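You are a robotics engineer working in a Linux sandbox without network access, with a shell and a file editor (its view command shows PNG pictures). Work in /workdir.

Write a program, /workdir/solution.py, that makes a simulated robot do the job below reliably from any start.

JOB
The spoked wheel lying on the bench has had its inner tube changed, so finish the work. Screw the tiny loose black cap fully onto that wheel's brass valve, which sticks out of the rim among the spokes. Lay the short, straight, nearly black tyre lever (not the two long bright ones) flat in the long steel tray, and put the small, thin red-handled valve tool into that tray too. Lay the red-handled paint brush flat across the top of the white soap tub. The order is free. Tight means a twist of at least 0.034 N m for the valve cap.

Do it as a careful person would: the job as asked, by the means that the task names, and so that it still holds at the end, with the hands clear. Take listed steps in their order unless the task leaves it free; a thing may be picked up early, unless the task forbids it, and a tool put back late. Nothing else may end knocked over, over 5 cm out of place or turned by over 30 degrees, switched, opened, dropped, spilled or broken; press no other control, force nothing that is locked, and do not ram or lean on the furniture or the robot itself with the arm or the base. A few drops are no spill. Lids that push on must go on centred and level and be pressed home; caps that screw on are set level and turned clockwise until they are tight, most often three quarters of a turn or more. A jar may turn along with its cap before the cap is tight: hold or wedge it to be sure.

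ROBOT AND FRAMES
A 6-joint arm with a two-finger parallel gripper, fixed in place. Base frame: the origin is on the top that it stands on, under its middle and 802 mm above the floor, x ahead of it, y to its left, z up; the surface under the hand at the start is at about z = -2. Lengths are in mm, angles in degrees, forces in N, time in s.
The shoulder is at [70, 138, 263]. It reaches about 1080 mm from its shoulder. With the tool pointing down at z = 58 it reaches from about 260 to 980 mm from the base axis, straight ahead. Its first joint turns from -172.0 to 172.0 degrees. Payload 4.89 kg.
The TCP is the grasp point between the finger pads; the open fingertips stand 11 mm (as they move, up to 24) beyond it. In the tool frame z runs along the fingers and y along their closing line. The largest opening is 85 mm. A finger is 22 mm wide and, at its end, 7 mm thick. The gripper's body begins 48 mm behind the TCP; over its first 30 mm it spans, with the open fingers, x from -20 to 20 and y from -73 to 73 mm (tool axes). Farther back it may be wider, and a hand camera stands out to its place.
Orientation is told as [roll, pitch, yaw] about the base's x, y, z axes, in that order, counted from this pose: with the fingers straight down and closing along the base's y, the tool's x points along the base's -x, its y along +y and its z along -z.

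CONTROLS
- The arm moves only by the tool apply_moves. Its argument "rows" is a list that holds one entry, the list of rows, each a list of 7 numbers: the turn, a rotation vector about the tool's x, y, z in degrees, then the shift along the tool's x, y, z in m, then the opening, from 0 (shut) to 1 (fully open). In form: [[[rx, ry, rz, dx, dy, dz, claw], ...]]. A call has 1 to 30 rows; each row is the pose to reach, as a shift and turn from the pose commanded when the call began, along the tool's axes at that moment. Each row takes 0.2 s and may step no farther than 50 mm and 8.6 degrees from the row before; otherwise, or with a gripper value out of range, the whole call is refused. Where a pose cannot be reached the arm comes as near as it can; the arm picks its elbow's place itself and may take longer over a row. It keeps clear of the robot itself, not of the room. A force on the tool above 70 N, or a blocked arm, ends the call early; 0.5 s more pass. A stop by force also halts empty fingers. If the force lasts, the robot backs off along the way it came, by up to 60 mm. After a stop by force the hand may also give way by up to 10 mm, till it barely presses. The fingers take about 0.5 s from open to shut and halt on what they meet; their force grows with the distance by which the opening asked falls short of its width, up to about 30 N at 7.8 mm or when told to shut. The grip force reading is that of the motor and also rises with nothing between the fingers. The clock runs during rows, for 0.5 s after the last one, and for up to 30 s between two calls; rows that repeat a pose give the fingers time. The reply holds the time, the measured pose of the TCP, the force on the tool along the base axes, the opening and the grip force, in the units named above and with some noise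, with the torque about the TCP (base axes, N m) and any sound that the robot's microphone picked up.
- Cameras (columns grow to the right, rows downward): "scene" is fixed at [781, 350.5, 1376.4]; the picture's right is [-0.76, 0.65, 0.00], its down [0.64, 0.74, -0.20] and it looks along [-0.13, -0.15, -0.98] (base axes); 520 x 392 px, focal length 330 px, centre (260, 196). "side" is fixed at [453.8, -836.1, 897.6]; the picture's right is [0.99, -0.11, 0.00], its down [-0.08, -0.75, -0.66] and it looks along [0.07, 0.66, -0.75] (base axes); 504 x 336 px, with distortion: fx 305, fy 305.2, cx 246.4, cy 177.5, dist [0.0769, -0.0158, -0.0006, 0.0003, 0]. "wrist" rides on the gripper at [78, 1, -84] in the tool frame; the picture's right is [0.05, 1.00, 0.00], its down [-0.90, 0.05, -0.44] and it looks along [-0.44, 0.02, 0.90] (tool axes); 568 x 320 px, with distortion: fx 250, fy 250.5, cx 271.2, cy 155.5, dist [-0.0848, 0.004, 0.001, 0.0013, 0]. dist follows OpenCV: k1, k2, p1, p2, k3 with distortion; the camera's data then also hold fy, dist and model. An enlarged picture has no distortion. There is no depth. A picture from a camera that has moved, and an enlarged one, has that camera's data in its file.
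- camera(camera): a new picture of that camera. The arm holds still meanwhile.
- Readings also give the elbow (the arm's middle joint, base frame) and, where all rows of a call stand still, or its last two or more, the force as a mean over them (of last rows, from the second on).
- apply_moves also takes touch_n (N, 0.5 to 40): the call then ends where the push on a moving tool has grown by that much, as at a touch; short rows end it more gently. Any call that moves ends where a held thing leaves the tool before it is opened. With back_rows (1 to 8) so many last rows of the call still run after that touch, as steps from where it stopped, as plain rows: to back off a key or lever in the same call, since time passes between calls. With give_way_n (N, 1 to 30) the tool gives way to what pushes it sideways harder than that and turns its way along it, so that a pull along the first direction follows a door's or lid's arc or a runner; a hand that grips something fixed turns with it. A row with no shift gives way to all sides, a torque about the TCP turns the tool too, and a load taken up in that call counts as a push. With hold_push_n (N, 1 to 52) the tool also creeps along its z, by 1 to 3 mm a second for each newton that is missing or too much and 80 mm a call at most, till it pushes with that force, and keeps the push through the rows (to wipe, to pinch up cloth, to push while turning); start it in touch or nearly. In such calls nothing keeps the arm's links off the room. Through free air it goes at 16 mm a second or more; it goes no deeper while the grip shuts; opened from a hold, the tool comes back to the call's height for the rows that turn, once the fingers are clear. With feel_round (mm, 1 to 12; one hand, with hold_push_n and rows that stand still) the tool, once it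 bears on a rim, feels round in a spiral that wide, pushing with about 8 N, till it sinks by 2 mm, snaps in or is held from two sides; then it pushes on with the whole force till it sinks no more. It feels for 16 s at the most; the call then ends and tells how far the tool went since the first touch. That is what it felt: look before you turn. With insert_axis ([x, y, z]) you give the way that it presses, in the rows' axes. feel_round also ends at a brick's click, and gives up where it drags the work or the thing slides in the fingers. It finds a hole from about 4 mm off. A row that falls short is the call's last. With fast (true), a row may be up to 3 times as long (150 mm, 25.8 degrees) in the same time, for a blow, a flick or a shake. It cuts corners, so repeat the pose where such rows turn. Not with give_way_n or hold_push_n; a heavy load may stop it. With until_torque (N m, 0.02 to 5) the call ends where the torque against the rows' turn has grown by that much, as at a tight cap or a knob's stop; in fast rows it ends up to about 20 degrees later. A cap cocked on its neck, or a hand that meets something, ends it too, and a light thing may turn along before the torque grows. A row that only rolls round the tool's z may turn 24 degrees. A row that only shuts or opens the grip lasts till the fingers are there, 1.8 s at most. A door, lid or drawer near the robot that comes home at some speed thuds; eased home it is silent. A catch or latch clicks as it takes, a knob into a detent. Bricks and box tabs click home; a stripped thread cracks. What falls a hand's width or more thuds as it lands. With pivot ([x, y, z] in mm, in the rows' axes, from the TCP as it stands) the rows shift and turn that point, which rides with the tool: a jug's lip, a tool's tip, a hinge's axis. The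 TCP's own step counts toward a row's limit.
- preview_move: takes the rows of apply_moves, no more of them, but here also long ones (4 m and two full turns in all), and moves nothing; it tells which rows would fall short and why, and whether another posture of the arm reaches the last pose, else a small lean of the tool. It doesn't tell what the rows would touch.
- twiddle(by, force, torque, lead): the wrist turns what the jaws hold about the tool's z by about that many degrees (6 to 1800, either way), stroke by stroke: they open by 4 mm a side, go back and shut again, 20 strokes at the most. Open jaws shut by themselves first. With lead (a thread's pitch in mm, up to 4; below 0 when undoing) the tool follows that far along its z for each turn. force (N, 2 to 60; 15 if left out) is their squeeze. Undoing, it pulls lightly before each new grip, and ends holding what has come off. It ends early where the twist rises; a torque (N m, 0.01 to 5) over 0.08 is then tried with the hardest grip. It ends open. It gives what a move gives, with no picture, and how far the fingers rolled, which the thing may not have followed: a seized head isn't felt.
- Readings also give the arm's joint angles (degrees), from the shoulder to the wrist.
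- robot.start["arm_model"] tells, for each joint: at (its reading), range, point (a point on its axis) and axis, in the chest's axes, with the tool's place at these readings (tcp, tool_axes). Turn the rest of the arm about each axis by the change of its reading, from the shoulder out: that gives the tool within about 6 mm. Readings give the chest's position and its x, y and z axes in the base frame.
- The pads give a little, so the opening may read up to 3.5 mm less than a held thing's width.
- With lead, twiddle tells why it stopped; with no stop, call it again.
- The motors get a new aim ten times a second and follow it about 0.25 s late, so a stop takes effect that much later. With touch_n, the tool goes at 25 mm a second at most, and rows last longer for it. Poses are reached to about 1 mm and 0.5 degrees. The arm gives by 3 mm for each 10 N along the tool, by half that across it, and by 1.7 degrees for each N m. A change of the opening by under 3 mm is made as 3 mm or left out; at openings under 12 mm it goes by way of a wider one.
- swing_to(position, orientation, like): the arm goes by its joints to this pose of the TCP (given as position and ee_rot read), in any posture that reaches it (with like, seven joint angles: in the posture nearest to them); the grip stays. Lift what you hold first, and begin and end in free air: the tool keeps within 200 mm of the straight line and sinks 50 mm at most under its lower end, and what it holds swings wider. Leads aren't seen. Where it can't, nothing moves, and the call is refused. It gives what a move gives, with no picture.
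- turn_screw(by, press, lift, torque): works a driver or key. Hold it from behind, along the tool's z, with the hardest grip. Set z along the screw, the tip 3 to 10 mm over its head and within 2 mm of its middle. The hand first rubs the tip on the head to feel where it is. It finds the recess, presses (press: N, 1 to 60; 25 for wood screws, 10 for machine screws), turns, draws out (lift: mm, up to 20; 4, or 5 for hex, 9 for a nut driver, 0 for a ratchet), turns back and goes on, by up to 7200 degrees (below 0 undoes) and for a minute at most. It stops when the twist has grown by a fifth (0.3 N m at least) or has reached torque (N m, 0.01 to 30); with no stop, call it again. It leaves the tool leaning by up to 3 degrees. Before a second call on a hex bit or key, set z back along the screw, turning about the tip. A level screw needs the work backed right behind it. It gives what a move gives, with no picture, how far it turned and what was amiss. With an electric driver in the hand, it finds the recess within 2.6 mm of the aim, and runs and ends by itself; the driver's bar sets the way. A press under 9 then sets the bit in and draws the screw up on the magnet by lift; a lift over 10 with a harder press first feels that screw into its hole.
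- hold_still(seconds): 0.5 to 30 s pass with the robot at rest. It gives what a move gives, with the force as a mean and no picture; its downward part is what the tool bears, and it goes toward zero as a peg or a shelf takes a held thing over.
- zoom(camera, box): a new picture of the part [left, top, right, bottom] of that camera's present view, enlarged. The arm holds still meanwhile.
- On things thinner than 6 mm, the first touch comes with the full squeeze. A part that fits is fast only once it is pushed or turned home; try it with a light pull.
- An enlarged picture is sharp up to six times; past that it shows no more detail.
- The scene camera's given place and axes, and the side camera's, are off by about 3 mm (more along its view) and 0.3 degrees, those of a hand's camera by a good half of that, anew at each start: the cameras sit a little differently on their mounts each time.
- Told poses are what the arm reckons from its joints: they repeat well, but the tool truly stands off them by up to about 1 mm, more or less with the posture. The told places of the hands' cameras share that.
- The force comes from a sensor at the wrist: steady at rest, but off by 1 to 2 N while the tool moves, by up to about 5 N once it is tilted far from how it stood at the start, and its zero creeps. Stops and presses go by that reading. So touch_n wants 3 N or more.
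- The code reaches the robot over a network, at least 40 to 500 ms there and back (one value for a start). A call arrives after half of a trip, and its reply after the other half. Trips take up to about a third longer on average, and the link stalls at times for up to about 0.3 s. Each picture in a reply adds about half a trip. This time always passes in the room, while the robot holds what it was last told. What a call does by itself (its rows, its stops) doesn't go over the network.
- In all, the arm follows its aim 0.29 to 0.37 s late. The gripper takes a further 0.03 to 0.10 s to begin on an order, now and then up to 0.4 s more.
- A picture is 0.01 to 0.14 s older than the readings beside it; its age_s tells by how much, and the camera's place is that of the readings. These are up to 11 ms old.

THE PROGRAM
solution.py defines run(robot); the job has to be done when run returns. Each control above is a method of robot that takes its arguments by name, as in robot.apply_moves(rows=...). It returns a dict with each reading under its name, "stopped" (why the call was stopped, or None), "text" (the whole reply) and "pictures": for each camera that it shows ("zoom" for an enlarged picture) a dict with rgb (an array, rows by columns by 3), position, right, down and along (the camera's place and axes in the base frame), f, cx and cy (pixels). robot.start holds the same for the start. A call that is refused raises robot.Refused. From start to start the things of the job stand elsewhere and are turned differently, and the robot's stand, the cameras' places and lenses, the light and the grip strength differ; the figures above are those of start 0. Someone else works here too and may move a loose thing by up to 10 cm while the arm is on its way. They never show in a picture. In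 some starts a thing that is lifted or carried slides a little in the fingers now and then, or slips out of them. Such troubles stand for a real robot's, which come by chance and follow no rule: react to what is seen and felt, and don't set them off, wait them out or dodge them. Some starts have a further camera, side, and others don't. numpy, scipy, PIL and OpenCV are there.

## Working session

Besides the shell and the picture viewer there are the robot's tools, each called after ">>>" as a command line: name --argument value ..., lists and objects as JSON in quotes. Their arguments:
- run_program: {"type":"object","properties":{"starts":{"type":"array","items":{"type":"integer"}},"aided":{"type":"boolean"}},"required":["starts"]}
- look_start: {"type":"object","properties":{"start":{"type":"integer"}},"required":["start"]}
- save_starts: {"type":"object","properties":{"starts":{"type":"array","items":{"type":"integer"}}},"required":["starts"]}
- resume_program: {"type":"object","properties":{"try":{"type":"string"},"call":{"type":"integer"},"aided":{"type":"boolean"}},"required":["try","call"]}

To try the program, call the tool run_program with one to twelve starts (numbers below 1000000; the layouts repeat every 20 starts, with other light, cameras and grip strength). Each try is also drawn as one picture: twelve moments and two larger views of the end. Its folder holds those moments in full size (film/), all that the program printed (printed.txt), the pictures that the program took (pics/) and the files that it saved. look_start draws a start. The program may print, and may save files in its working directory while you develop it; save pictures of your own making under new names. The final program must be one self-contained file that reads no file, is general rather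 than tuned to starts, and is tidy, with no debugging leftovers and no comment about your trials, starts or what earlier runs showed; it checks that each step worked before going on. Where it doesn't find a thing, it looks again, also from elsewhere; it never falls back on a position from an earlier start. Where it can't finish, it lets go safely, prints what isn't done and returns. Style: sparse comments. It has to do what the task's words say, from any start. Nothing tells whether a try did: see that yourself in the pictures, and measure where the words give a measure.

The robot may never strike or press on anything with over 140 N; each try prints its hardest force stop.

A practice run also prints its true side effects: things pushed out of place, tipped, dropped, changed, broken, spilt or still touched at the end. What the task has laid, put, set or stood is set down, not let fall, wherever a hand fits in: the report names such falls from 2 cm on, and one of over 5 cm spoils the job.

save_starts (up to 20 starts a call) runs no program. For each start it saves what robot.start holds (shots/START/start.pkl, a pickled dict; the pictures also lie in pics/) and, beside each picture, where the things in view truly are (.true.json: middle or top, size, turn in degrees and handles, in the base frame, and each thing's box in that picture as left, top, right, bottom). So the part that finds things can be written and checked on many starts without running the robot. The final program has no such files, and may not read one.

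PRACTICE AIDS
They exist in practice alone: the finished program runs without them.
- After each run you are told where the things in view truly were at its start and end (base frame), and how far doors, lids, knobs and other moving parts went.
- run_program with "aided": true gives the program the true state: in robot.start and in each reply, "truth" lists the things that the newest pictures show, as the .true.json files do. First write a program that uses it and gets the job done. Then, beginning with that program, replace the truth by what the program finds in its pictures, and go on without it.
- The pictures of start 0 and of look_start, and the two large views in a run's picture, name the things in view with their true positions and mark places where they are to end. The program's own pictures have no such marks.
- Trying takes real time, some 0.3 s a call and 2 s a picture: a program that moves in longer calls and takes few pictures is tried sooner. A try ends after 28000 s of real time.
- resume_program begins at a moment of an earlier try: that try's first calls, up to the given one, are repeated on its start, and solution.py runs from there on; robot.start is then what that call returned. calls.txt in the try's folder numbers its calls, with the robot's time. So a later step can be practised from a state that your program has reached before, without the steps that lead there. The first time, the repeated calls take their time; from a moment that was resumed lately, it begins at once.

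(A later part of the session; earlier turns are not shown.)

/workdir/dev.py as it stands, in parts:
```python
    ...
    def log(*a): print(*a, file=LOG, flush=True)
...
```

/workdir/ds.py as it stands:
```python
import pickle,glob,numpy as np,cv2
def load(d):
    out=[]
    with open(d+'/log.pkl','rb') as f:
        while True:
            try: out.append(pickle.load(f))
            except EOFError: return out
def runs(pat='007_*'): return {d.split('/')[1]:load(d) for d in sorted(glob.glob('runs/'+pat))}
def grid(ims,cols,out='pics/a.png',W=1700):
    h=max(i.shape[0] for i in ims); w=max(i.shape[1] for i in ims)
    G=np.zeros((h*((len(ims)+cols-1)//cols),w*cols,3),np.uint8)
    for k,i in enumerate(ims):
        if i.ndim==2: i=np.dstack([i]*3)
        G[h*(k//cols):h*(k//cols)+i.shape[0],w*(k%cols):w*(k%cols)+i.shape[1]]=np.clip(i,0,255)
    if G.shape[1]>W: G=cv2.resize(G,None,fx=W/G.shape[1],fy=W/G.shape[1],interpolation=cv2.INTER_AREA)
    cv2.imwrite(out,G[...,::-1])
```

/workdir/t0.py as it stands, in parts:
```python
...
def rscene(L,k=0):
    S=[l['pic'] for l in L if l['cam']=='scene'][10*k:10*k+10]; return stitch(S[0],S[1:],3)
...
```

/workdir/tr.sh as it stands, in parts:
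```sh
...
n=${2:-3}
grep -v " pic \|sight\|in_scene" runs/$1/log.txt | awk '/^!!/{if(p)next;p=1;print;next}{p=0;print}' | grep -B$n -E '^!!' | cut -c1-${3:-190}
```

>>> run_program --starts '[60,61,43,44,47,48,49,57]'

```text
start 60: the program ran to its end; ended at 521 s after 203 calls; force stops 0; side effects: none; picture: runs/011_start60/film.png
truly, at the start (base frame, mm): worn tyre lever middle [594.0, -49.0, 111.0], turned 44.0 degrees; steel tray top [1118.0, 190.0, 2.0], turned 40.0 degrees; rear wheel middle [449.0, -188.0, 71.0], turned 44.0 degrees; red valve tool middle [773.0, -107.0, 4.0], turned 130.0 degrees; long steel tray middle [1118.0, 190.0, 23.0], turned 40.0 degrees; soap brush middle [743.0, 258.0, 6.0], turned -132.0 degrees; tyre soap tub middle [319.0, 247.0, 15.0], turned 129.0 degrees; impact socket middle [488.0, 429.0, 200.0], turned to -0.0 degrees (shut 0.0, open 360.0); impact wrench direction switch middle [389.0, 391.0, 165.0], slid to 0.0 (shut 0.0, open 8.0); cordless impact wrench middle [393.0, 396.0, 142.0], turned 19.0 degrees; third length of the rear tyre bead middle [409.0, 41.0, 94.0], turned to -0.0 degrees (shut 0.0, open 85.0); second length of the rear tyre bead middle [500.0, 39.0, 94.0], turned to -0.0 degrees (shut 0.0, open 85.0); battery pack middle [384.0, 393.0, 25.0], turned 19.0 degrees; fourth length of the rear tyre bead middle [324.0, 9.0, 94.0], turned to -0.0 degrees (shut 0.0, open 85.0); first length of the rear tyre bead middle [583.0, 3.0, 94.0], turned to -0.0 degrees (shut 0.0, open 85.0); battery pack middle [593.0, 531.0, 70.0], turned 44.0 degrees
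truly, at the end (base frame, mm): worn tyre lever middle [1056.0, 171.0, 12.0], turned 40.0 degrees; steel tray top [1117.0, 191.0, 2.0], turned 40.0 degrees; rear wheel middle [449.0, -188.0, 71.0], turned 44.0 degrees; red valve tool middle [1043.0, 128.0, 14.0], turned -151.0 degrees; long steel tray middle [1117.0, 191.0, 23.0], turned 40.0 degrees; soap brush middle [322.0, 243.0, 40.0], turned 128.0 degrees; tyre soap tub middle [319.0, 247.0, 15.0], turned 129.0 degrees; eighth length of the rear tyre bead middle [253.0, -312.0, 94.0], turned to -0.0 degrees (shut 0.0, open 85.0); ninth length of the rear tyre bead middle [316.0, -378.0, 94.0], turned to -0.0 degrees (shut 0.0, open 85.0); seventh length of the rear tyre bead middle [220.0, -228.0, 94.0], turned to -0.0 degrees (shut 0.0, open 85.0); long tyre lever middle [55.0, -398.0, 2.0], turned 136.0 degrees; tenth length of the rear tyre bead middle [399.0, -415.0, 94.0], turned to -0.0 degrees (shut 0.0, open 85.0); long tyre lever middle [18.0, -438.0, 2.0], turned 131.0 degrees; wooden bearer middle [261.0, -367.0, 13.0], turned 44.0 degrees; sixth length of the rear tyre bead middle [222.0, -137.0, 94.0], turned to -0.0 degrees (shut 0.0, open 85.0)
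truly, parts that move: impact socket turns from 0 (shut) to 360 (open) degrees: -0 at the start, -0 to -0 on the way, -0 at the end; impact wrench direction switch slides from 0 (shut) to 8 (open) mm: 0 at the start, 0 to 0 on the way, 0 at the end; third length of the rear tyre bead turns from 0 (shut) to 85 (open) degrees: -0 at the start, -0 to -0 on the way, -0 at the end; second length of the rear tyre bead turns from 0 (shut) to 85 (open) degrees: -0 at the start, -0 to -0 on the way, -0 at the end; fourth length of the rear tyre bead turns from 0 (shut) to 85 (open) degrees: -0 at the start, -0 to -0 on the way, -0 at the end; first length of the rear tyre bead turns from 0 (shut) to 85 (open) degrees: -0 at the start, -0 to -0 on the way, -0 at the end; eighth length of the rear tyre bead turns from 0 (shut) to 85 (open) degrees: -0 at the start, -0 to -0 on the way, -0 at the end; ninth length of the rear tyre bead turns from 0 (shut) to 85 (open) degrees: -0 at the start, -0 to -0 on the way, -0 at the end
Trouble: the valve tool slipped out of the fingers.
Trouble: the valve tool slipped out of the fingers.

start 61: the program ran to its end; ended at 389 s after 171 calls; force stops 0; side effects: none; picture: runs/011_start61/film.png
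truly, at the start (base frame, mm): worn tyre lever middle [455.0, 307.0, 106.0], turned 86.0 degrees; steel tray top [733.0, 806.0, -4.0], turned 90.0 degrees; rear wheel middle [442.0, 107.0, 66.0], turned 86.0 degrees; red valve tool middle [633.0, 456.0, -2.0], turned 26.0 degrees; long steel tray middle [733.0, 806.0, 17.0], turned 90.0 degrees; soap brush middle [352.0, 726.0, 1.0], turned -95.0 degrees; tyre soap tub middle [113.0, 302.0, 10.0], turned 13.0 degrees; second length of the rear tyre bead middle [326.0, 308.0, 90.0], turned to -0.0 degrees (shut 0.0, open 85.0); first length of the rear tyre bead middle [412.0, 337.0, 90.0], turned to -0.0 degrees (shut 0.0, open 85.0); sprocket nut middle [416.0, 136.0, 119.0], turned 86.0 degrees; third length of the rear tyre bead middle [258.0, 248.0, 90.0], turned to -0.0 degrees (shut 0.0, open 85.0); sixteenth length of the rear tyre bead middle [502.0, 331.0, 90.0], turned to -0.0 degrees (shut 0.0, open 85.0); sprocket nut middle [471.0, 133.0, 119.0], turned 86.0 degrees; rear sprocket middle [442.0, 107.0, 112.0], turned 86.0 degrees; sprocket nut middle [413.0, 81.0, 119.0], turned 86.0 degrees; fourth length of the rear tyre bead middle [217.0, 167.0, 90.0], turned to -0.0 degrees (shut 0.0, open 85.0)
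truly, at the end (base frame, mm): worn tyre lever middle [705.0, 777.0, 9.0], turned 90.0 degrees; steel tray top [733.0, 806.0, -4.0], turned 90.0 degrees; rear wheel middle [442.0, 107.0, 66.0], turned 86.0 degrees; red valve tool middle [731.0, 710.0, 8.0], turned -100.0 degrees; long steel tray middle [733.0, 806.0, 17.0], turned 90.0 degrees; soap brush middle [119.0, 301.0, 35.0], turned -152.0 degrees; tyre soap tub middle [113.0, 302.0, 10.0], turned 13.0 degrees; ninth length of the rear tyre bead middle [472.0, -124.0, 90.0], turned to -0.0 degrees (shut 0.0, open 85.0); eighth length of the rear tyre bead middle [382.0, -118.0, 90.0], turned to -0.0 degrees (shut 0.0, open 85.0); tenth length of the rear tyre bead middle [558.0, -95.0, 90.0], turned to -0.0 degrees (shut 0.0, open 85.0); seventh length of the rear tyre bead middle [300.0, -78.0, 90.0], turned to -0.0 degrees (shut 0.0, open 85.0); wooden bearer middle [425.0, -153.0, 8.0], turned 86.0 degrees; long tyre lever middle [294.0, -314.0, -3.0], turned 178.0 degrees; long tyre lever middle [291.0, -354.0, -3.0], turned 176.0 degrees; eleventh length of the rear tyre bead middle [626.0, -35.0, 90.0], turned to -0.0 degrees (shut 0.0, open 85.0)
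truly, parts that move: second length of the rear tyre bead turns from 0 (shut) to 85 (open) degrees: -0 at the start, -0 to -0 on the way, -0 at the end; first length of the rear tyre bead turns from 0 (shut) to 85 (open) degrees: -0 at the start, -0 to -0 on the way, -0 at the end; third length of the rear tyre bead turns from 0 (shut) to 85 (open) degrees: -0 at the start, -0 to -0 on the way, -0 at the end; sixteenth length of the rear tyre bead turns from 0 (shut) to 85 (open) degrees: -0 at the start, -0 to -0 on the way, -0 at the end; fourth length of the rear tyre bead turns from 0 (shut) to 85 (open) degrees: -0 at the start, -0 to -0 on the way, -0 at the end; ninth length of the rear tyre bead turns from 0 (shut) to 85 (open) degrees: -0 at the start, -0 to -0 on the way, -0 at the end; eighth length of the rear tyre bead turns from 0 (shut) to 85 (open) degrees: -0 at the start, -0 to -0 on the way, -0 at the end; tenth length of the rear tyre bead turns from 0 (shut) to 85 (open) degrees: -0 at the start, -0 to -0 on the way, -0 at the end

start 43: the program ran to its end; ended at 674 s after 311 calls; force stops 0; side effects: valve tool was dropped, not set down; red valve tool was let fall 8 cm into its place; picture: runs/011_start43/film.png
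truly, at the start (base frame, mm): worn tyre lever middle [605.0, -15.0, 104.0], turned 46.0 degrees; steel tray top [1019.0, 188.0, -5.0], turned 45.0 degrees; rear wheel middle [466.0, -160.0, 64.0], turned 46.0 degrees; red valve tool middle [785.0, -142.0, -3.0], turned 76.0 degrees; long steel tray middle [1019.0, 188.0, 16.0], turned 45.0 degrees; soap brush middle [937.0, 504.0, 0.0], turned -174.0 degrees; tyre soap tub middle [303.0, 198.0, 8.0], turned 170.0 degrees; sprocket nut middle [467.0, -199.0, 116.0], turned 46.0 degrees; tenth length of the rear tyre bead middle [426.0, -389.0, 87.0], turned to -0.0 degrees (shut 0.0, open 85.0); eleventh length of the rear tyre bead middle [517.0, -387.0, 87.0], turned to -0.0 degrees (shut 0.0, open 85.0); sprocket nut middle [427.0, -161.0, 116.0], turned 46.0 degrees; ninth length of the rear tyre bead middle [342.0, -357.0, 87.0], turned to -0.0 degrees (shut 0.0, open 85.0); sprocket nut middle [505.0, -159.0, 116.0], turned 46.0 degrees; rear sprocket middle [466.0, -160.0, 109.0], turned 46.0 degrees; twelfth length of the rear tyre bead middle [600.0, -351.0, 87.0], turned to -0.0 degrees (shut 0.0, open 85.0); sprocket nut middle [466.0, -121.0, 116.0], turned 46.0 degrees
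truly, at the end (base frame, mm): worn tyre lever middle [980.0, 181.0, 7.0], turned 45.0 degrees; steel tray top [1019.0, 188.0, -5.0], turned 45.0 degrees; rear wheel middle [466.0, -160.0, 64.0], turned 46.0 degrees; red valve tool middle [923.0, 61.0, 19.0], turned 179.0 degrees; long steel tray middle [1019.0, 188.0, 16.0], turned 45.0 degrees; soap brush middle [938.0, 503.0, -1.0], turned -169.0 degrees; tyre soap tub middle [303.0, 198.0, 8.0], turned 170.0 degrees; eighth length of the rear tyre bead middle [276.0, -294.0, 87.0], turned to -0.0 degrees (shut 0.0, open 85.0); ninth length of the rear tyre bead middle [342.0, -357.0, 87.0], turned to -0.0 degrees (shut 0.0, open 85.0); seventh length of the rear tyre bead middle [239.0, -211.0, 87.0], turned to -0.0 degrees (shut 0.0, open 85.0); tenth length of the rear tyre bead middle [426.0, -389.0, 87.0], turned to -0.0 degrees (shut 0.0, open 85.0); long tyre lever middle [102.0, -386.0, -4.0], turned 135.0 degrees; long tyre lever middle [59.0, -426.0, -4.0], turned 136.0 degrees; wooden bearer middle [287.0, -348.0, 6.0], turned 46.0 degrees
truly, parts that move: tenth length of the rear tyre bead turns from 0 (shut) to 85 (open) degrees: -0 at the start, -0 to -0 on the way, -0 at the end; eleventh length of the rear tyre bead turns from 0 (shut) to 85 (open) degrees: -0 at the start, -0 to -0 on the way, -0 at the end; ninth length of the rear tyre bead turns from 0 (shut) to 85 (open) degrees: -0 at the start, -0 to -0 on the way, -0 at the end; twelfth length of the rear tyre bead turns from 0 (shut) to 85 (open) degrees: -0 at the start, -0 to -0 on the way, -0 at the end; eighth length of the rear tyre bead turns from 0 (shut) to 85 (open) degrees: -0 at the start, -0 to -0 on the way, -0 at the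 end; seventh length of the rear tyre bead turns from 0 (shut) to 85 (open) degrees: -0 at the start, -0 to -0 on the way, -0 at the end; thirteenth length of the rear tyre bead turns from 0 (shut) to 85 (open) degrees: -0 at the start, -0 to -0 on the way, -0 at the end; fourteenth length of the rear tyre bead turns from 0 (shut) to 85 (open) degrees: -0 at the start, -0 to -0 on the way, -0 at the end
Trouble: the hand can't get at the valve cap.
Trouble: the hand can't get at the valve cap.
Trouble: the hand can't get at the valve cap.
Trouble: the valve tool slipped out of the fingers.
Trouble: the fingers missed the valve tool.
Trouble: the fingers did not get down beside the valve tool.
Trouble: the fingers missed the valve tool.
Trouble: something is in the way of the brush.
Trouble: something is in the way of the brush.
Trouble: something is in the way of the brush.
Trouble: the brush found no rest at the soap tub.

start 44: the program ran to its end; ended at 428 s after 168 calls; force stops 0; side effects: none; picture: runs/011_start44/film.png
truly, at the start (base frame, mm): worn tyre lever middle [608.0, 29.0, 105.0], turned 47.0 degrees; steel tray top [1025.0, 139.0, -4.0], turned -140.0 degrees; rear wheel middle [472.0, -117.0, 65.0], turned 47.0 degrees; red valve tool middle [814.0, -127.0, -2.0], turned 104.0 degrees; long steel tray middle [1025.0, 139.0, 17.0], turned -140.0 degrees; soap brush middle [832.0, 467.0, 0.0], turned 45.0 degrees; tyre soap tub middle [246.0, 365.0, 9.0], turned 45.0 degrees; sprocket nut middle [474.0, -156.0, 118.0], turned 47.0 degrees; sprocket nut middle [511.0, -116.0, 118.0], turned 47.0 degrees; rear sprocket middle [472.0, -117.0, 111.0], turned 47.0 degrees; sprocket nut middle [433.0, -119.0, 118.0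], turned 47.0 degrees; sprocket nut middle [471.0, -79.0, 118.0], turned 47.0 degrees; twelfth length of the rear tyre bead middle [609.0, -306.0, 89.0], turned to -0.0 degrees (shut 0.0, open 85.0); eleventh length of the rear tyre bead middle [527.0, -344.0, 89.0], turned to -0.0 degrees (shut 0.0, open 85.0); thirteenth length of the rear tyre bead middle [670.0, -239.0, 89.0], turned to -0.0 degrees (shut 0.0, open 85.0); tenth length of the rear tyre bead middle [436.0, -347.0, 89.0], turned to -0.0 degrees (shut 0.0, open 85.0)
truly, at the end (base frame, mm): worn tyre lever middle [994.0, 80.0, 12.0], turned 39.0 degrees; steel tray top [1025.0, 139.0, -4.0], turned -140.0 degrees; rear wheel middle [472.0, -118.0, 65.0], turned 47.0 degrees; red valve tool middle [993.0, 118.0, 2.0], turned -138.0 degrees; long steel tray middle [1025.0, 139.0, 17.0], turned -140.0 degrees; soap brush middle [241.0, 362.0, 34.0], turned 46.0 degrees; tyre soap tub middle [246.0, 365.0, 9.0], turned 45.0 degrees; ninth length of the rear tyre bead middle [351.0, -316.0, 89.0], turned to -0.0 degrees (shut 0.0, open 85.0); eighth length of the rear tyre bead middle [284.0, -254.0, 89.0], turned to -0.0 degrees (shut 0.0, open 85.0); tenth length of the rear tyre bead middle [436.0, -347.0, 89.0], turned to -0.0 degrees (shut 0.0, open 85.0); seventh length of the rear tyre bead middle [246.0, -172.0, 89.0], turned to -0.0 degrees (shut 0.0, open 85.0); wooden bearer middle [296.0, -308.0, 7.0], turned 47.0 degrees; long tyre lever middle [77.0, -399.0, -3.0], turned 137.0 degrees; long tyre lever middle [115.0, -333.0, -3.0], turned 141.0 degrees; eleventh length of the rear tyre bead middle [526.0, -344.0, 89.0], turned to -0.0 degrees (shut 0.0, open 85.0)
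truly, parts that move: twelfth length of the rear tyre bead turns from 0 (shut) to 85 (open) degrees: -0 at the start, -0 to -0 on the way, -0 at the end; eleventh length of the rear tyre bead turns from 0 (shut) to 85 (open) degrees: -0 at the start, -0 to -0 on the way, -0 at the end; thirteenth length of the rear tyre bead turns from 0 (shut) to 85 (open) degrees: -0 at the start, -0 to -0 on the way, -0 at the end; tenth length of the rear tyre bead turns from 0 (shut) to 85 (open) degrees: -0 at the start, -0 to -0 on the way, -0 at the end; ninth length of the rear tyre bead turns from 0 (shut) to 85 (open) degrees: -0 at the start, -0 to -0 on the way, -0 at the end; eighth length of the rear tyre bead turns from 0 (shut) to 85 (open) degrees: -0 at the start, -0 to -0 on the way, -0 at the end; seventh length of the rear tyre bead turns from 0 (shut) to 85 (open) degrees: -0 at the start, -0 to -0 on the way, -0 at the end; fourteenth length of the rear tyre bead turns from 0 (shut) to 85 (open) degrees: -0 at the start, -0 to -0 on the way, -0 at the end

start 47: the program ran to its end; ended at 867 s after 395 calls; force stops 0; side effects: none; picture: runs/011_start47/film.png
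truly, at the start (base frame, mm): worn tyre lever middle [452.0, 378.0, 108.0], turned 86.0 degrees; steel tray top [711.0, 718.0, -2.0], turned 113.0 degrees; rear wheel middle [438.0, 179.0, 68.0], turned 86.0 degrees; red valve tool middle [594.0, 499.0, 0.0], turned 159.0 degrees; long steel tray middle [711.0, 718.0, 19.0], turned 113.0 degrees; soap brush middle [377.0, 868.0, 2.0], turned 91.0 degrees; tyre soap tub middle [149.0, 581.0, 11.0], turned -95.0 degrees; impact socket middle [-13.0, 636.0, 196.0], turned to -0.0 degrees (shut 0.0, open 360.0); cordless impact wrench middle [3.0, 537.0, 138.0], turned 99.0 degrees; battery pack middle [4.0, 527.0, 21.0], turned 99.0 degrees; battery pack middle [59.0, 806.0, 66.0], turned 86.0 degrees; battery charger plug middle [-54.0, 883.0, 104.0], turned 86.0 degrees; battery charger middle [84.0, 804.0, 16.0], turned 86.0 degrees; third length of the rear tyre bead middle [254.0, 321.0, 91.0], turned to -0.0 degrees (shut 0.0, open 85.0); second length of the rear tyre bead middle [322.0, 380.0, 91.0], turned to -0.0 degrees (shut 0.0, open 85.0)
truly, at the end (base frame, mm): worn tyre lever middle [707.0, 661.0, 9.0], turned 113.0 degrees; steel tray top [711.0, 718.0, -2.0], turned 113.0 degrees; rear wheel middle [438.0, 179.0, 68.0], turned 86.0 degrees; red valve tool middle [736.0, 659.0, 10.0], turned 111.0 degrees; long steel tray middle [711.0, 718.0, 19.0], turned 113.0 degrees; soap brush middle [377.0, 868.0, 2.0], turned 91.0 degrees; tyre soap tub middle [149.0, 581.0, 11.0], turned -95.0 degrees; ninth length of the rear tyre bead middle [468.0, -52.0, 92.0], turned to -0.0 degrees (shut 0.0, open 85.0); eighth length of the rear tyre bead middle [378.0, -46.0, 92.0], turned to -0.0 degrees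 (shut 0.0, open 85.0); tenth length of the rear tyre bead middle [554.0, -23.0, 92.0], turned to -0.0 degrees (shut 0.0, open 85.0); wooden bearer middle [421.0, -81.0, 9.0], turned 86.0 degrees; seventh length of the rear tyre bead middle [296.0, -5.0, 92.0], turned to -0.0 degrees (shut 0.0, open 85.0); long tyre lever middle [290.0, -242.0, -1.0], turned 178.0 degrees; long tyre lever middle [287.0, -282.0, -1.0], turned 176.0 degrees; eleventh length of the rear tyre bead middle [623.0, 37.0, 92.0], turned to -0.0 degrees (shut 0.0, open 85.0)
truly, parts that move: impact socket turns from 0 (shut) to 360 (open) degrees: -0 at the start, -0 to -0 on the way, -0 at the end; third length of the rear tyre bead turns from 0 (shut) to 85 (open) degrees: -0 at the start, -0 to -0 on the way, -0 at the end; second length of the rear tyre bead turns from 0 (shut) to 85 (open) degrees: -0 at the start, -0 to -0 on the way, -0 at the end; tenth length of the rear tyre bead turns from 0 (shut) to 85 (open) degrees: -0 at the start, -0 to -0 on the way, -0 at the end; ninth length of the rear tyre bead turns from 0 (shut) to 85 (open) degrees: -0 at the start, -0 to -0 on the way, -0 at the end; eleventh length of the rear tyre bead turns from 0 (shut) to 85 (open) degrees: -0 at the start, -0 to -0 on the way, -0 at the end; eighth length of the rear tyre bead turns from 0 (shut) to 85 (open) degrees: -0 at the start, -0 to -0 on the way, -0 at the end; twelfth length of the rear tyre bead turns from 0 (shut) to 85 (open) degrees: -0 at the start, -0 to -0 on the way, -0 at the end
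Trouble: the brush was not found.
Trouble: the brush was not found.
Trouble: the brush was not found.
Trouble: the brush was not found.

start 48: the program ran to its end; ended at 425 s after 166 calls; force stops 0; side effects: none; picture: runs/011_start48/film.png
truly, at the start (base frame, mm): worn tyre lever middle [452.0, 130.0, 105.0], turned 92.0 degrees; steel tray top [623.0, 518.0, -6.0], turned 87.0 degrees; rear wheel middle [457.0, -71.0, 65.0], turned 92.0 degrees; red valve tool middle [637.0, 193.0, -4.0], turned 92.0 degrees; long steel tray middle [623.0, 518.0, 15.0], turned 87.0 degrees; soap brush middle [321.0, 410.0, -1.0], turned -71.0 degrees; tyre soap tub middle [148.0, 359.0, 8.0], turned 106.0 degrees; sprocket nut middle [484.0, -43.0, 117.0], turned 92.0 degrees; sprocket nut middle [485.0, -98.0, 117.0], turned 92.0 degrees; rear sprocket middle [457.0, -71.0, 110.0], turned 92.0 degrees; sprocket nut middle [429.0, -44.0, 117.0], turned 92.0 degrees; sprocket nut middle [430.0, -100.0, 117.0], turned 92.0 degrees; thirteenth length of the rear tyre bead middle [684.0, -20.0, 88.0], turned to -0.0 degrees (shut 0.0, open 85.0); twelfth length of the rear tyre bead middle [686.0, -110.0, 88.0], turned to -0.0 degrees (shut 0.0, open 85.0); fourteenth length of the rear tyre bead middle [647.0, 63.0, 88.0], turned to -0.0 degrees (shut 0.0, open 85.0); eleventh length of the rear tyre bead middle [654.0, -195.0, 88.0], turned to -0.0 degrees (shut 0.0, open 85.0)
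truly, at the end (base frame, mm): worn tyre lever middle [602.0, 581.0, 10.0], turned -93.0 degrees; steel tray top [623.0, 518.0, -6.0], turned 87.0 degrees; rear wheel middle [457.0, -71.0, 65.0], turned 92.0 degrees; red valve tool middle [622.0, 454.0, 6.0], turned 87.0 degrees; long steel tray middle [623.0, 518.0, 15.0], turned 87.0 degrees; soap brush middle [149.0, 366.0, 37.0], turned -74.0 degrees; tyre soap tub middle [148.0, 359.0, 8.0], turned 106.0 degrees; seventh length of the rear tyre bead middle [333.0, -268.0, 88.0], turned to -0.0 degrees (shut 0.0, open 85.0); eighth length of the rear tyre bead middle [418.0, -300.0, 88.0], turned to -0.0 degrees (shut 0.0, open 85.0); sixth length of the rear tyre bead middle [267.0, -206.0, 88.0], turned to -0.0 degrees (shut 0.0, open 85.0); long tyre lever middle [362.0, -478.0, -5.0], turned 171.0 degrees; ninth length of the rear tyre bead middle [509.0, -298.0, 88.0], turned to -0.0 degrees (shut 0.0, open 85.0); long tyre lever middle [350.0, -544.0, -5.0], turned -178.0 degrees; fifth length of the rear tyre bead middle [230.0, -123.0, 88.0], turned to -0.0 degrees (shut 0.0, open 85.0); seventeen millimetre spanner middle [49.0, -502.0, -6.0], turned 180.0 degrees; wooden bearer middle [464.0, -331.0, 6.0], turned 92.0 degrees
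truly, parts that move: thirteenth length of the rear tyre bead turns from 0 (shut) to 85 (open) degrees: -0 at the start, -0 to -0 on the way, -0 at the end; twelfth length of the rear tyre bead turns from 0 (shut) to 85 (open) degrees: -0 at the start, -0 to -0 on the way, -0 at the end; fourteenth length of the rear tyre bead turns from 0 (shut) to 85 (open) degrees: -0 at the start, -0 to -0 on the way, -0 at the end; eleventh length of the rear tyre bead turns from 0 (shut) to 85 (open) degrees: -0 at the start, -0 to -0 on the way, -0 at the end; seventh length of the rear tyre bead turns from 0 (shut) to 85 (open) degrees: -0 at the start, -0 to -0 on the way, -0 at the end; eighth length of the rear tyre bead turns from 0 (shut) to 85 (open) degrees: -0 at the start, -0 to -0 on the way, -0 at the end; sixth length of the rear tyre bead turns from 0 (shut) to 85 (open) degrees: -0 at the start, -0 to -0 on the way, -0 at the end; ninth length of the rear tyre bead turns from 0 (shut) to 85 (open) degrees: -0 at the start, -0 to -0 on the way, -0 at the end

start 49: the program ran to its end; ended at 506 s after 228 calls; force stops 0; side effects: none; picture: runs/011_start49/film.png
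truly, at the start (base frame, mm): worn tyre lever middle [458.0, 279.0, 110.0], turned 85.0 degrees; steel tray top [722.0, 795.0, -1.0], turned 96.0 degrees; rear wheel middle [441.0, 80.0, 70.0], turned 85.0 degrees; red valve tool middle [720.0, 311.0, 1.0], turned -117.0 degrees; long steel tray middle [722.0, 795.0, 20.0], turned 96.0 degrees; soap brush middle [340.0, 662.0, 4.0], turned -85.0 degrees; tyre soap tub middle [64.0, 329.0, 13.0], turned 8.0 degrees; sprocket nut middle [471.0, 105.0, 122.0], turned 85.0 degrees; sprocket nut middle [466.0, 50.0, 122.0], turned 85.0 degrees; rear sprocket middle [441.0, 80.0, 115.0], turned 85.0 degrees; sprocket nut middle [416.0, 110.0, 122.0], turned 85.0 degrees; sprocket nut middle [411.0, 55.0, 122.0], turned 85.0 degrees; thirteenth length of the rear tyre bead middle [672.0, 106.0, 93.0], turned to -0.0 degrees (shut 0.0, open 85.0); twelfth length of the rear tyre bead middle [665.0, 16.0, 93.0], turned to -0.0 degrees (shut 0.0, open 85.0); fourteenth length of the rear tyre bead middle [645.0, 192.0, 93.0], turned to -0.0 degrees (shut 0.0, open 85.0); eleventh length of the rear tyre bead middle [623.0, -65.0, 93.0], turned to -0.0 degrees (shut 0.0, open 85.0)
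truly, at the end (base frame, mm): worn tyre lever middle [703.0, 736.0, 10.0], turned 97.0 degrees; steel tray top [722.0, 795.0, -1.0], turned 96.0 degrees; rear wheel middle [441.0, 80.0, 70.0], turned 85.0 degrees; red valve tool middle [731.0, 730.0, 11.0], turned 96.0 degrees; long steel tray middle [722.0, 795.0, 20.0], turned 96.0 degrees; soap brush middle [336.0, 660.0, 4.0], turned -84.0 degrees; tyre soap tub middle [64.0, 329.0, 13.0], turned 8.0 degrees; eighth length of the rear tyre bead middle [377.0, -143.0, 93.0], turned to -0.0 degrees (shut 0.0, open 85.0); ninth length of the rear tyre bead middle [467.0, -151.0, 93.0], turned to -0.0 degrees (shut 0.0, open 85.0); seventh length of the rear tyre bead middle [296.0, -102.0, 93.0], turned to -0.0 degrees (shut 0.0, open 85.0); tenth length of the rear tyre bead middle [554.0, -123.0, 93.0], turned to -0.0 degrees (shut 0.0, open 85.0); wooden bearer middle [419.0, -179.0, 11.0], turned 85.0 degrees; long tyre lever middle [285.0, -338.0, 0.0], turned 177.0 degrees; long tyre lever middle [282.0, -378.0, 0.0], turned 175.0 degrees; sixth length of the rear tyre bead middle [238.0, -32.0, 93.0], turned to -0.0 degrees (shut 0.0, open 85.0); eleventh length of the rear tyre bead middle [623.0, -65.0, 93.0], turned to -0.0 degrees (shut 0.0, open 85.0)
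truly, parts that move: thirteenth length of the rear tyre bead turns from 0 (shut) to 85 (open) degrees: -0 at the start, -0 to -0 on the way, -0 at the end; twelfth length of the rear tyre bead turns from 0 (shut) to 85 (open) degrees: -0 at the start, -0 to -0 on the way, -0 at the end; fourteenth length of the rear tyre bead turns from 0 (shut) to 85 (open) degrees: -0 at the start, -0 to -0 on the way, -0 at the end; eleventh length of the rear tyre bead turns from 0 (shut) to 85 (open) degrees: -0 at the start, -0 to -0 on the way, -0 at the end; eighth length of the rear tyre bead turns from 0 (shut) to 85 (open) degrees: -0 at the start, -0 to -0 on the way, -0 at the end; ninth length of the rear tyre bead turns from 0 (shut) to 85 (open) degrees: -0 at the start, -0 to -0 on the way, -0 at the end; seventh length of the rear tyre bead turns from 0 (shut) to 85 (open) degrees: -0 at the start, -0 to -0 on the way, -0 at the end; tenth length of the rear tyre bead turns from 0 (shut) to 85 (open) degrees: -0 at the start, -0 to -0 on the way, -0 at the end
Trouble: the valve tool slipped out of the fingers.
Trouble: the fingers missed the brush.
Trouble: the fingers missed the brush.
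Trouble: the fingers missed the brush.
Trouble: the fingers missed the brush.

start 57: the program ran to its end; ended at 478 s after 213 calls; force stops 0; side effects: none; picture: runs/011_start57/film.png
truly, at the start (base frame, mm): worn tyre lever middle [575.0, -12.0, 104.0], turned 48.0 degrees; steel tray top [922.0, 127.0, -5.0], turned -130.0 degrees; rear wheel middle [441.0, -160.0, 64.0], turned 48.0 degrees; red valve tool middle [966.0, 8.0, -3.0], turned -143.0 degrees; long steel tray middle [922.0, 127.0, 16.0], turned -130.0 degrees; soap brush middle [765.0, 304.0, -1.0], turned 29.0 degrees; tyre soap tub middle [473.0, 335.0, 8.0], turned 116.0 degrees; second length of the rear tyre bead middle [475.0, 70.0, 87.0], turned to -0.0 degrees (shut 0.0, open 85.0); first length of the rear tyre bead middle [561.0, 39.0, 87.0], turned to -0.0 degrees (shut 0.0, open 85.0); third length of the rear tyre bead middle [385.0, 66.0, 87.0], turned to -0.0 degrees (shut 0.0, open 85.0); sixteenth length of the rear tyre bead middle [628.0, -22.0, 87.0], turned to -0.0 degrees (shut 0.0, open 85.0); sprocket nut middle [439.0, -121.0, 116.0], turned 48.0 degrees; fourth length of the rear tyre bead middle [302.0, 27.0, 87.0], turned to -0.0 degrees (shut 0.0, open 85.0); sprocket nut middle [480.0, -158.0, 116.0], turned 48.0 degrees; impact wrench direction switch middle [370.0, 420.0, 158.0], slid to 0.0 (shut 0.0, open 8.0); rear sprocket middle [441.0, -160.0, 109.0], turned 48.0 degrees
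truly, at the end (base frame, mm): worn tyre lever middle [961.0, 138.0, 6.0], turned 50.0 degrees; steel tray top [922.0, 127.0, -5.0], turned -130.0 degrees; rear wheel middle [441.0, -159.0, 64.0], turned 48.0 degrees; red valve tool middle [828.0, 29.0, 1.0], turned -131.0 degrees; long steel tray middle [922.0, 127.0, 16.0], turned -130.0 degrees; soap brush middle [467.0, 331.0, 33.0], turned 25.0 degrees; tyre soap tub middle [473.0, 335.0, 8.0], turned 115.0 degrees; eighth length of the rear tyre bead middle [254.0, -298.0, 87.0], turned to -0.0 degrees (shut 0.0, open 85.0); ninth length of the rear tyre bead middle [321.0, -359.0, 87.0], turned to -0.0 degrees (shut 0.0, open 85.0); seventh length of the rear tyre bead middle [215.0, -216.0, 87.0], turned to -0.0 degrees (shut 0.0, open 85.0); tenth length of the rear tyre bead middle [407.0, -390.0, 87.0], turned to -0.0 degrees (shut 0.0, open 85.0); wooden bearer middle [266.0, -352.0, 6.0], turned 48.0 degrees; long tyre lever middle [63.0, -398.0, -4.0], turned 140.0 degrees; long tyre lever middle [36.0, -427.0, -4.0], turned 138.0 degrees; sixth length of the rear tyre bead middle [211.0, -126.0, 87.0], turned to -0.0 degrees (shut 0.0, open 85.0); eleventh length of the rear tyre bead middle [498.0, -385.0, 87.0], turned to -0.0 degrees (shut 0.0, open 85.0)
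truly, parts that move: second length of the rear tyre bead turns from 0 (shut) to 85 (open) degrees: -0 at the start, -0 to -0 on the way, -0 at the end; first length of the rear tyre bead turns from 0 (shut) to 85 (open) degrees: -0 at the start, -0 to -0 on the way, -0 at the end; third length of the rear tyre bead turns from 0 (shut) to 85 (open) degrees: -0 at the start, -0 to -0 on the way, -0 at the end; sixteenth length of the rear tyre bead turns from 0 (shut) to 85 (open) degrees: -0 at the start, -0 to -0 on the way, -0 at the end; fourth length of the rear tyre bead turns from 0 (shut) to 85 (open) degrees: -0 at the start, -0 to -0 on the way, -0 at the end; impact wrench direction switch slides from 0 (shut) to 8 (open) mm: 0 at the start, 0 to 0 on the way, 0 at the end; ninth length of the rear tyre bead turns from 0 (shut) to 85 (open) degrees: -0 at the start, -0 to -0 on the way, -0 at the end; eighth length of the rear tyre bead turns from 0 (shut) to 85 (open) degrees: -0 at the start, -0 to -0 on the way, -0 at the end
Trouble: the fingers did not get down beside the valve cap.
Trouble: the cap did not sink over the valve.
Trouble: the cap did not sink over the valve.
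Trouble: the fingers did not get down beside the valve cap.
```

```bash
cd /workdir && for s in 60 43 49; do echo == $s; grep -v " pic \|sight\|in_scene\|fit \|settle\|examine" runs/011_start$s/log.txt | awk '/^!!/{if(p)next;p=1;print;next}{p=0;print}' | grep -B9 slipped | grep -v "approach\|draw_from\|still_there\|>> lay" | sed "s/{'touch_n': 3.5}/T/; s/apply_m//" | cut -c1-150; done
```

```text
== 60
    #104  18 T [797.7, -139.8, 25.7] [8.0, 29.8, -45.9] F [-0.9, 0.3, 0.7] o 30.1 STOP row 13: touch 
    #105  1  [798.5, -141.2, 27.5] [8.0, 29.9, -45.9] F [-0.8, 0.1, -0.5] o 30.1  
    #106  3  [798.7, -141.4, 28.9] [8.1, 29.8, -45.6] F [-1.8, -0.1, 3.3] o 12.7  
    #107  4  [801.7, -148.1, 40.5] [8.1, 29.8, -45.6] F [-0.8, 0.0, -0.6] o 12.7  
    #108  6  [817.3, -176.6, 95.9] [8.1, 29.8, -45.6] F [-1.0, 0.3, -0.8] o 12.7  
  best_spot (()) -> ([1065.2  149.8    6.5   50.3    0. ], H[1036.3  119.2   37.8] z[ 40  32 -86])
    #109  26  [883.8, -81.6, 258.9] [9.7, 18.0, -46.5] F [-1.1, 0.0, -0.5] o 0.0 STOP row 12: the held thing left the tool 
!! has_stayed the valve tool slipped out of the fingers
--
    #124  17 T [803.4, -106.1, 27.1] [14.0, 21.9, -29.1] F [-0.6, -0.3, 0.3] o 30.4 STOP row 13: touch 
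    #125  1  [803.8, -107.3, 29.1] [14.0, 21.9, -29.0] F [-0.6, 0.0, 0.0] o 30.4  
    #126  3  [804.6, -107.5, 29.1] [14.0, 21.9, -29.4] F [-0.4, 0.1, 0.0] o 12.4  
    #127  4  [807.2, -113.9, 42.5] [14.0, 21.9, -29.4] F [-1.1, 0.1, -0.5] o 12.4  
    #128  6  [820.0, -138.8, 101.0] [14.0, 21.9, -29.4] F [-0.9, 0.1, -0.6] o 12.4  
  best_spot (()) -> ([1065.2  150.     6.5   50.1    0. ], H[1035.7  122.7   38.5] z[ 40  16 -90])
    #129  25  [832.9, -123.6, 234.0] [13.5, 20.3, -30.7] F [-1.0, -0.2, -0.4] o 0.0 STOP row 7: the held thing left the tool 
!! has_stayed the valve tool slipped out of the fingers
== 43
    #140  17 T [790.9, -138.5, 20.7] [-14.0, -21.9, -98.9] F [0.3, -1.4, -0.3] o 30.4 STOP row 12: touch 
    #141  1  [790.8, -137.3, 22.5] [-14.1, -21.9, -98.8] F [0.5, -1.2, -1.1] o 30.4  
    #142  3  [790.8, -137.3, 22.8] [-14.1, -21.9, -98.8] F [0.3, -0.9, -0.5] o 12.3  
    #143  4  [796.0, -132.9, 36.0] [-14.1, -21.9, -98.8] F [0.0, -0.8, -1.8] o 12.3  
    #144  6  [814.6, -111.6, 94.6] [-14.1, -21.9, -98.8] F [-0.2, -1.3, -1.7] o 12.3  
  best_spot (()) -> ([965.5 126.9  -0.5 225.1   0. ], H[957.8 126.3  31.5] z[ 42  12 -90])
    #145  21  [930.0, 70.6, 143.6] [6.9, -8.7, -37.8] F [0.3, 0.5, -1.2] o 0.0 STOP row 19: the held thing left the tool 
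!! has_stayed the valve tool slipped out of the fingers
== 49
    #103  9 T [720.0, 320.5, 35.6] [7.8, 22.6, -113.1] F [0.4, 0.4, -0.5] o 30.0  
    #104  17 T [723.2, 324.8, 23.4] [7.3, 22.4, -113.8] F [0.4, 0.5, -0.1] o 30.0 STOP row 14: touch 
    #105  1  [722.2, 323.2, 25.6] [7.9, 22.2, -113.2] F [0.3, 0.1, -0.7] o 30.0  
    #106  3  [722.2, 323.0, 25.5] [7.9, 22.2, -113.2] F [-0.1, 0.5, -0.5] o 13.5  
    #107  4  [718.3, 319.0, 39.2] [7.9, 22.2, -113.3] F [0.7, 0.3, -1.1] o 13.5  
    #108  6  [704.4, 305.1, 83.1] [7.9, 22.3, -113.3] F [0.1, 0.1, -0.5] o 0.0 STOP row 5: the held thing left the tool 
!! take the valve tool slipped out of the fingers
```

```bash
cd /workdir && cat > lg.sh <<'E'
#!/bin/sh
grep -v " pic \|in_scene\|approach\|draw_from\|^>> locate\|settle" runs/$1/log.txt | awk '/^!!/{if(p)next;p=1;print;next}{p=0;print}' | sed "s/{'touch_n': 3.5}/T/; s/apply_m//; s/ t: .*since the first touch//; s/|chest.*//; s/  */ /g" | cut -c1-170
E
chmod +x lg.sh; ./lg.sh 011_start57 | sed -n '/>> fit_cap/,/>> put_away/p' | grep -E "plan_grip|STOP|cap1|!!|feel" ; grep END runs/011_start57/log.txt;  ./lg.sh 011_start57 | grep "cap2" | head -3; echo 49; ./lg.sh 011_start49 | sed -n '/>> take (brush/,/!!/p' | head -22; echo 47;  ./lg.sh 011_start47 | sed -n '/>> take (brush/,/!!/p' | head -14
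```

```text
 plan_grip (valve cap) -> (H[ 0. 0. 25.] z[ 0 0 -100], 12.50)
 #67 16 T [710.2, 28.1, 20.2] [0.1, 0.2, -14.9] F [0.0, 0.4, 1.0] o 29.5 STOP row 5: touch 
!! take the fingers did not get down beside the valve cap
 plan_grip (valve cap) -> (H[ 0. 0. 25.] z[ 0 0 -100], 12.50)
 #79 16 T [710.5, 28.0, 18.3] [-0.1, 0.0, -14.8] F [0.9, 0.7, 0.4] o 29.5 STOP row 7: touch 
 fit valve cap1 -> (0.67, [706.9 29.9 -5.1 0. 0. ])
 #88 16 T [577.1, -263.8, 134.7] [0.0, 0.0, -40.2] F [0.0, 0.0, 1.3] o 11.2 STOP row 5: touch 
 #90 5 {'hold_push_n': 6, 'feel_round': 4} [574.4, -260.5, 130.4] [-0.5, 0.6, -40.4] F [-0.9, -0.1, 1.5] o 11.2 STOP row 5: it sank and bears again, or is held from two s
!! seat_cap the cap did not sink over the valve
 #94 30 T [707.2, 30.2, 23.2] [-0.1, 0.2, -15.0] F [0.6, -0.1, 0.9] o 11.2 STOP row 30: touch 
 plan_grip (valve cap) -> (H[ 0. 0. 25.] z[ 0 0 -100], 12.50)
 #108 16 T [711.3, 28.1, 17.6] [0.0, -0.1, -15.0] F [0.7, 0.5, 0.9] o 29.2 STOP row 8: touch 
 fit valve cap1 -> (0.66, [708.3 30.1 -5.8 0. 0. ])
 #117 16 T [576.9, -262.1, 134.0] [0.0, 0.1, -40.5] F [0.1, -0.4, 1.3] o 11.2 STOP row 6: touch 
 #119 5 {'hold_push_n': 6, 'feel_round': 4} [574.5, -260.3, 129.3] [0.0, -0.1, -40.3] F [0.7, -1.1, 1.8] o 11.2 STOP row 5: it sank and bears again, or is held from two s
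!! seat_cap the cap did not sink over the valve
 #123 30 T [707.9, 30.1, 22.2] [0.1, 0.0, -15.2] F [0.3, -0.1, 1.4] o 11.2 STOP row 30: touch 
 plan_grip (valve cap) -> (H[ 0. 0. 25.] z[ 0 0 -100], 12.50)
 #137 16 T [711.6, 27.3, 18.6] [0.1, 0.0, -14.8] F [0.4, 0.0, 1.5] o 29.5 STOP row 7: touch 
!! take the fingers did not get down beside the valve cap
END cpu 15 calls [213, 72] valve [ 577.5 -263.2  100.4] bench -11.102335989790973 [1.  0.6 1.2 0.  0.  0. ]
 fit valve cap2 -> (0.80, [709.6 28. -10. 0. 0. ])
 fit valve cap2 -> (0.80, [709.6 28. -10. 0. 0. ])
 fit valve cap2 -> (0.79, [709.8 27.8 -11.1 0. 0. ])
49
>> take (brush)
 #146 16 [400.8, 666.9, 226.9] [-0.3, 0.4, 2.7] F [-0.1, 0.0, -0.5] o 85.2 
 sight (brush, .) -> [339.2 661.5 -4. 275.1 0. ]
 #148 6 [289.9, 629.5, 195.9] [0.1, -0.2, 33.6] F [0.6, 0.1, 0.6] o 85.2 
 sight (brush, .) -> [338.7 663. -4. 274.9 0. ]
 fit brush2 -> (0.96, [339.2 662.9 -5.1 274.5 1.8])
 fit brush2 -> (0.95, [339.2 662.9 -5.1 274.5 1.8])
 fit brush2 -> (0.94, [338.8 662.6 -4. 274.9 0. ])
 examine (brush, [335.5 662.3 -4. 274.6 0. ]) -> True
 plan_grip (brush) -> (H[-32.3 0. 26.1] z[-13 0 -99], 20)
 #150 10 [337.6, 680.5, 131.0] [-0.1, -7.5, 94.9] F [0.0, 0.5, 0.0] o 85.2 
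 #151 3 [337.5, 680.4, 130.7] [-0.2, -7.5, 94.9] F [0.0, 0.3, -0.2] o 37.2 
 #152 5 [336.8, 689.0, 66.1] [-0.2, -7.5, 94.9] F [0.5, 0.2, 0.0] o 37.2 
 still_there (brush) -> True
 #154 9 T [336.2, 693.2, 32.1] [-0.1, -7.5, 94.9] F [0.5, -0.1, 0.2] o 37.2 
 #155 16 T [336.3, 695.3, 19.6] [0.3, -7.5, 94.8] F [0.1, -0.1, 0.3] o 37.2 STOP row 13: touch 
 #156 1 [335.7, 694.7, 22.3] [-0.2, -7.5, 94.9] F [0.8, 0.3, -0.5] o 37.2 
 #157 3 [335.7, 694.7, 22.6] [-0.2, -7.5, 94.9] F [0.5, 0.6, -0.1] o 24.0 
 #158 3 [335.7, 694.6, 22.5] [-0.2, -7.5, 94.9] F [0.8, 0.2, -0.8] o 40.8 
!! take the fingers missed the brush
>> take (brush)
 #164 3 [131.1, 299.0, 128.8] [-0.1, 0.1, -24.0] F [0.3, 0.3, 0.2] o 85.2 
47
>> take (brush)
>> survey (-55)
 #150 30 [615.7, 18.5, 254.0] [0.1, 0.2, 17.8] F [0.3, 1.2, 0.4] o 85.2 
 #151 11 [460.1, -247.9, 382.6] [0.2, 0.1, -48.4] F [0.4, 0.6, 0.6] o 85.2 
>> survey (55)
 #162 30 [156.7, 459.8, 382.0] [-0.3, 0.2, 61.6] F [0.0, 0.1, 0.9] o 85.2 
 #173 22 [709.8, 331.6, 148.2] [0.4, -0.1, 91.5] F [0.4, 0.7, 1.0] o 85.2 
 sight (brush, .) -> None
 #175 24 [713.3, 289.8, 148.6] [0.0, 0.0, -86.8] F [1.2, 0.7, 0.2] o 85.2 
 sight (brush, .) -> None
 examine (brush, [774.5 312.7 4.3 0. 0. ]) -> False
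 #177 7 [660.1, 444.0, 157.0] [0.1, -0.1, -98.9] F [0.2, 0.7, 0.4] o 85.2 
 sight (brush, .) -> None
 #179 24 [665.2, 479.3, 157.9] [0.1, 0.0, 78.3] F [0.6, 0.6, 0.5] o 85.2 
```

```bash
cd /workdir && ./lg.sh 011_start43 | sed -n '/>> take (brush/,$p' | grep -E "plan_grip|STOP|brush2|!!|lower|has_stayed" | uniq | cut -c1-140; cat > s1.py <<'E'
from t0 import *
ims=[]
L=load('runs/011_start47'); ims.append(cv2.resize(rscene(L).rgb,(560,422),interpolation=cv2.INTER_AREA))
L=load('runs/011_start43')
B=[l for l in L if l['stack'][-2]=='still_there']
for l in (B[-1],B[-2],B[-5],B[-7]): ims.append(l['pic']['rgb'])
ims.append([l for l in L if l['stack'][-2]=='has_stayed'][-1]['pic']['rgb'])
grid(ims,3)
E
python s1.py
```

```text
 fit brush2 -> (0.77, [939.5 504.9 -7.9 186.1 -0.3])
 fit brush2 -> (0.77, [939.5 505. -7.9 186.1 -0.4])
 fit brush2 -> (0.74, [939.8 506.1 -10.5 186.2 0. ])
 plan_grip (brush) -> (H[39. 0. 24.6] z[-50 0 -87], 50)
 #213 9 T [883.6, 501.0, 45.7] [-0.5, 30.0, -174.2] F [2.2, 1.1, 0.8] o 67.1 STOP row 5: touch 
!! take something is in the way of the brush
 fit brush2 -> (0.80, [938.9 505. -4.3 187.2 -2.9])
 fit brush2 -> (0.80, [938.8 505. -4.3 187.2 -2.9])
 plan_grip (brush) -> (H[37.8 0. 24.5] z[-38 0 -92], 50)
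 #228 9 T [891.4, 499.3, 37.3] [0.0, 25.4, -172.9] F [1.3, 0.4, 0.1] o 67.1 STOP row 8: touch 
!! take something is in the way of the brush
 fit brush2 -> (0.78, [938.9 505.4 -4.9 187.5 -3.5])
 fit brush2 -> (0.78, [938.9 505.6 -5.4 187.4 -3.9])
 plan_grip (brush) -> (H[37.8 0. 24.5] z[-38 0 -92], 50)
 #243 9 T [893.9, 498.7, 31.2] [-0.2, 26.1, -172.8] F [1.1, 0.5, -0.3] o 67.1 STOP row 9: touch 
!! take something is in the way of the brush
 fit brush2 -> (0.79, [938.9 505. -3.6 188.5 -2.2])
 fit brush2 -> (0.79, [938.9 504.9 -3.5 188.6 -2.2])
 plan_grip (brush) -> (H[37.8 -0. 24.5] z[-38 0 -92], 50)
 has_stayed (soap tub, H[332.6 191.9 125.7] z[-38 7 -92]) -> True
 #268 24 T [333.1, 191.3, 57.6] [-0.1, -23.0, 170.3] F [0.1, -2.0, 1.6] o 50.8 STOP row 6: touch 
 lower (H[332.6 191.9 45.7] z[-38 7 -92]) -> 11.86
 has_stayed (soap tub, H[332.6 191.9 125.7] z[-38 7 -92]) -> True
 #273 14 T [332.6, 192.1, 63.6] [0.2, -22.1, 169.9] F [0.7, -1.7, -1.6] o 50.8 STOP row 14: touch 
 lower (H[332.6 191.9 45.7] z[-38 7 -92]) -> 17.86
 has_stayed (soap tub, H[332.6 191.9 125.7] z[-38 7 -92]) -> True
 #278 14 T [332.7, 191.9, 69.4] [-0.2, -22.5, 170.2] F [-0.1, -1.8, -1.8] o 50.8 STOP row 14: touch 
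 lower (H[332.6 191.9 45.7] z[-38 7 -92]) -> 23.66
 has_stayed (soap tub, H[332.6 191.9 125.7] z[-38 7 -92]) -> True
 #283 14 T [332.6, 192.5, 76.2] [0.2, -22.4, 170.0] F [0.5, -1.2, -1.2] o 50.8 STOP row 13: touch 
 lower (H[332.6 191.9 45.7] z[-38 7 -92]) -> 30.46
 has_stayed (soap tub, H[284.7 222.4 125.7] z[ 22 -31 -92]) -> True
 #289 14 T [285.3, 222.0, 102.1] [-0.2, -22.9, -55.0] F [0.2, 0.2, -2.7] o 50.8 STOP row 7: touch 
 lower (H[284.7 222.4 45.7] z[ 22 -31 -92]) -> 56.36
!! lay the brush found no rest at the soap tub
 #294 30 T [900.9, 500.9, 34.0] [0.2, -25.1, 8.6] F [0.2, 0.5, -0.9] o 50.8 STOP row 24: touch 
```

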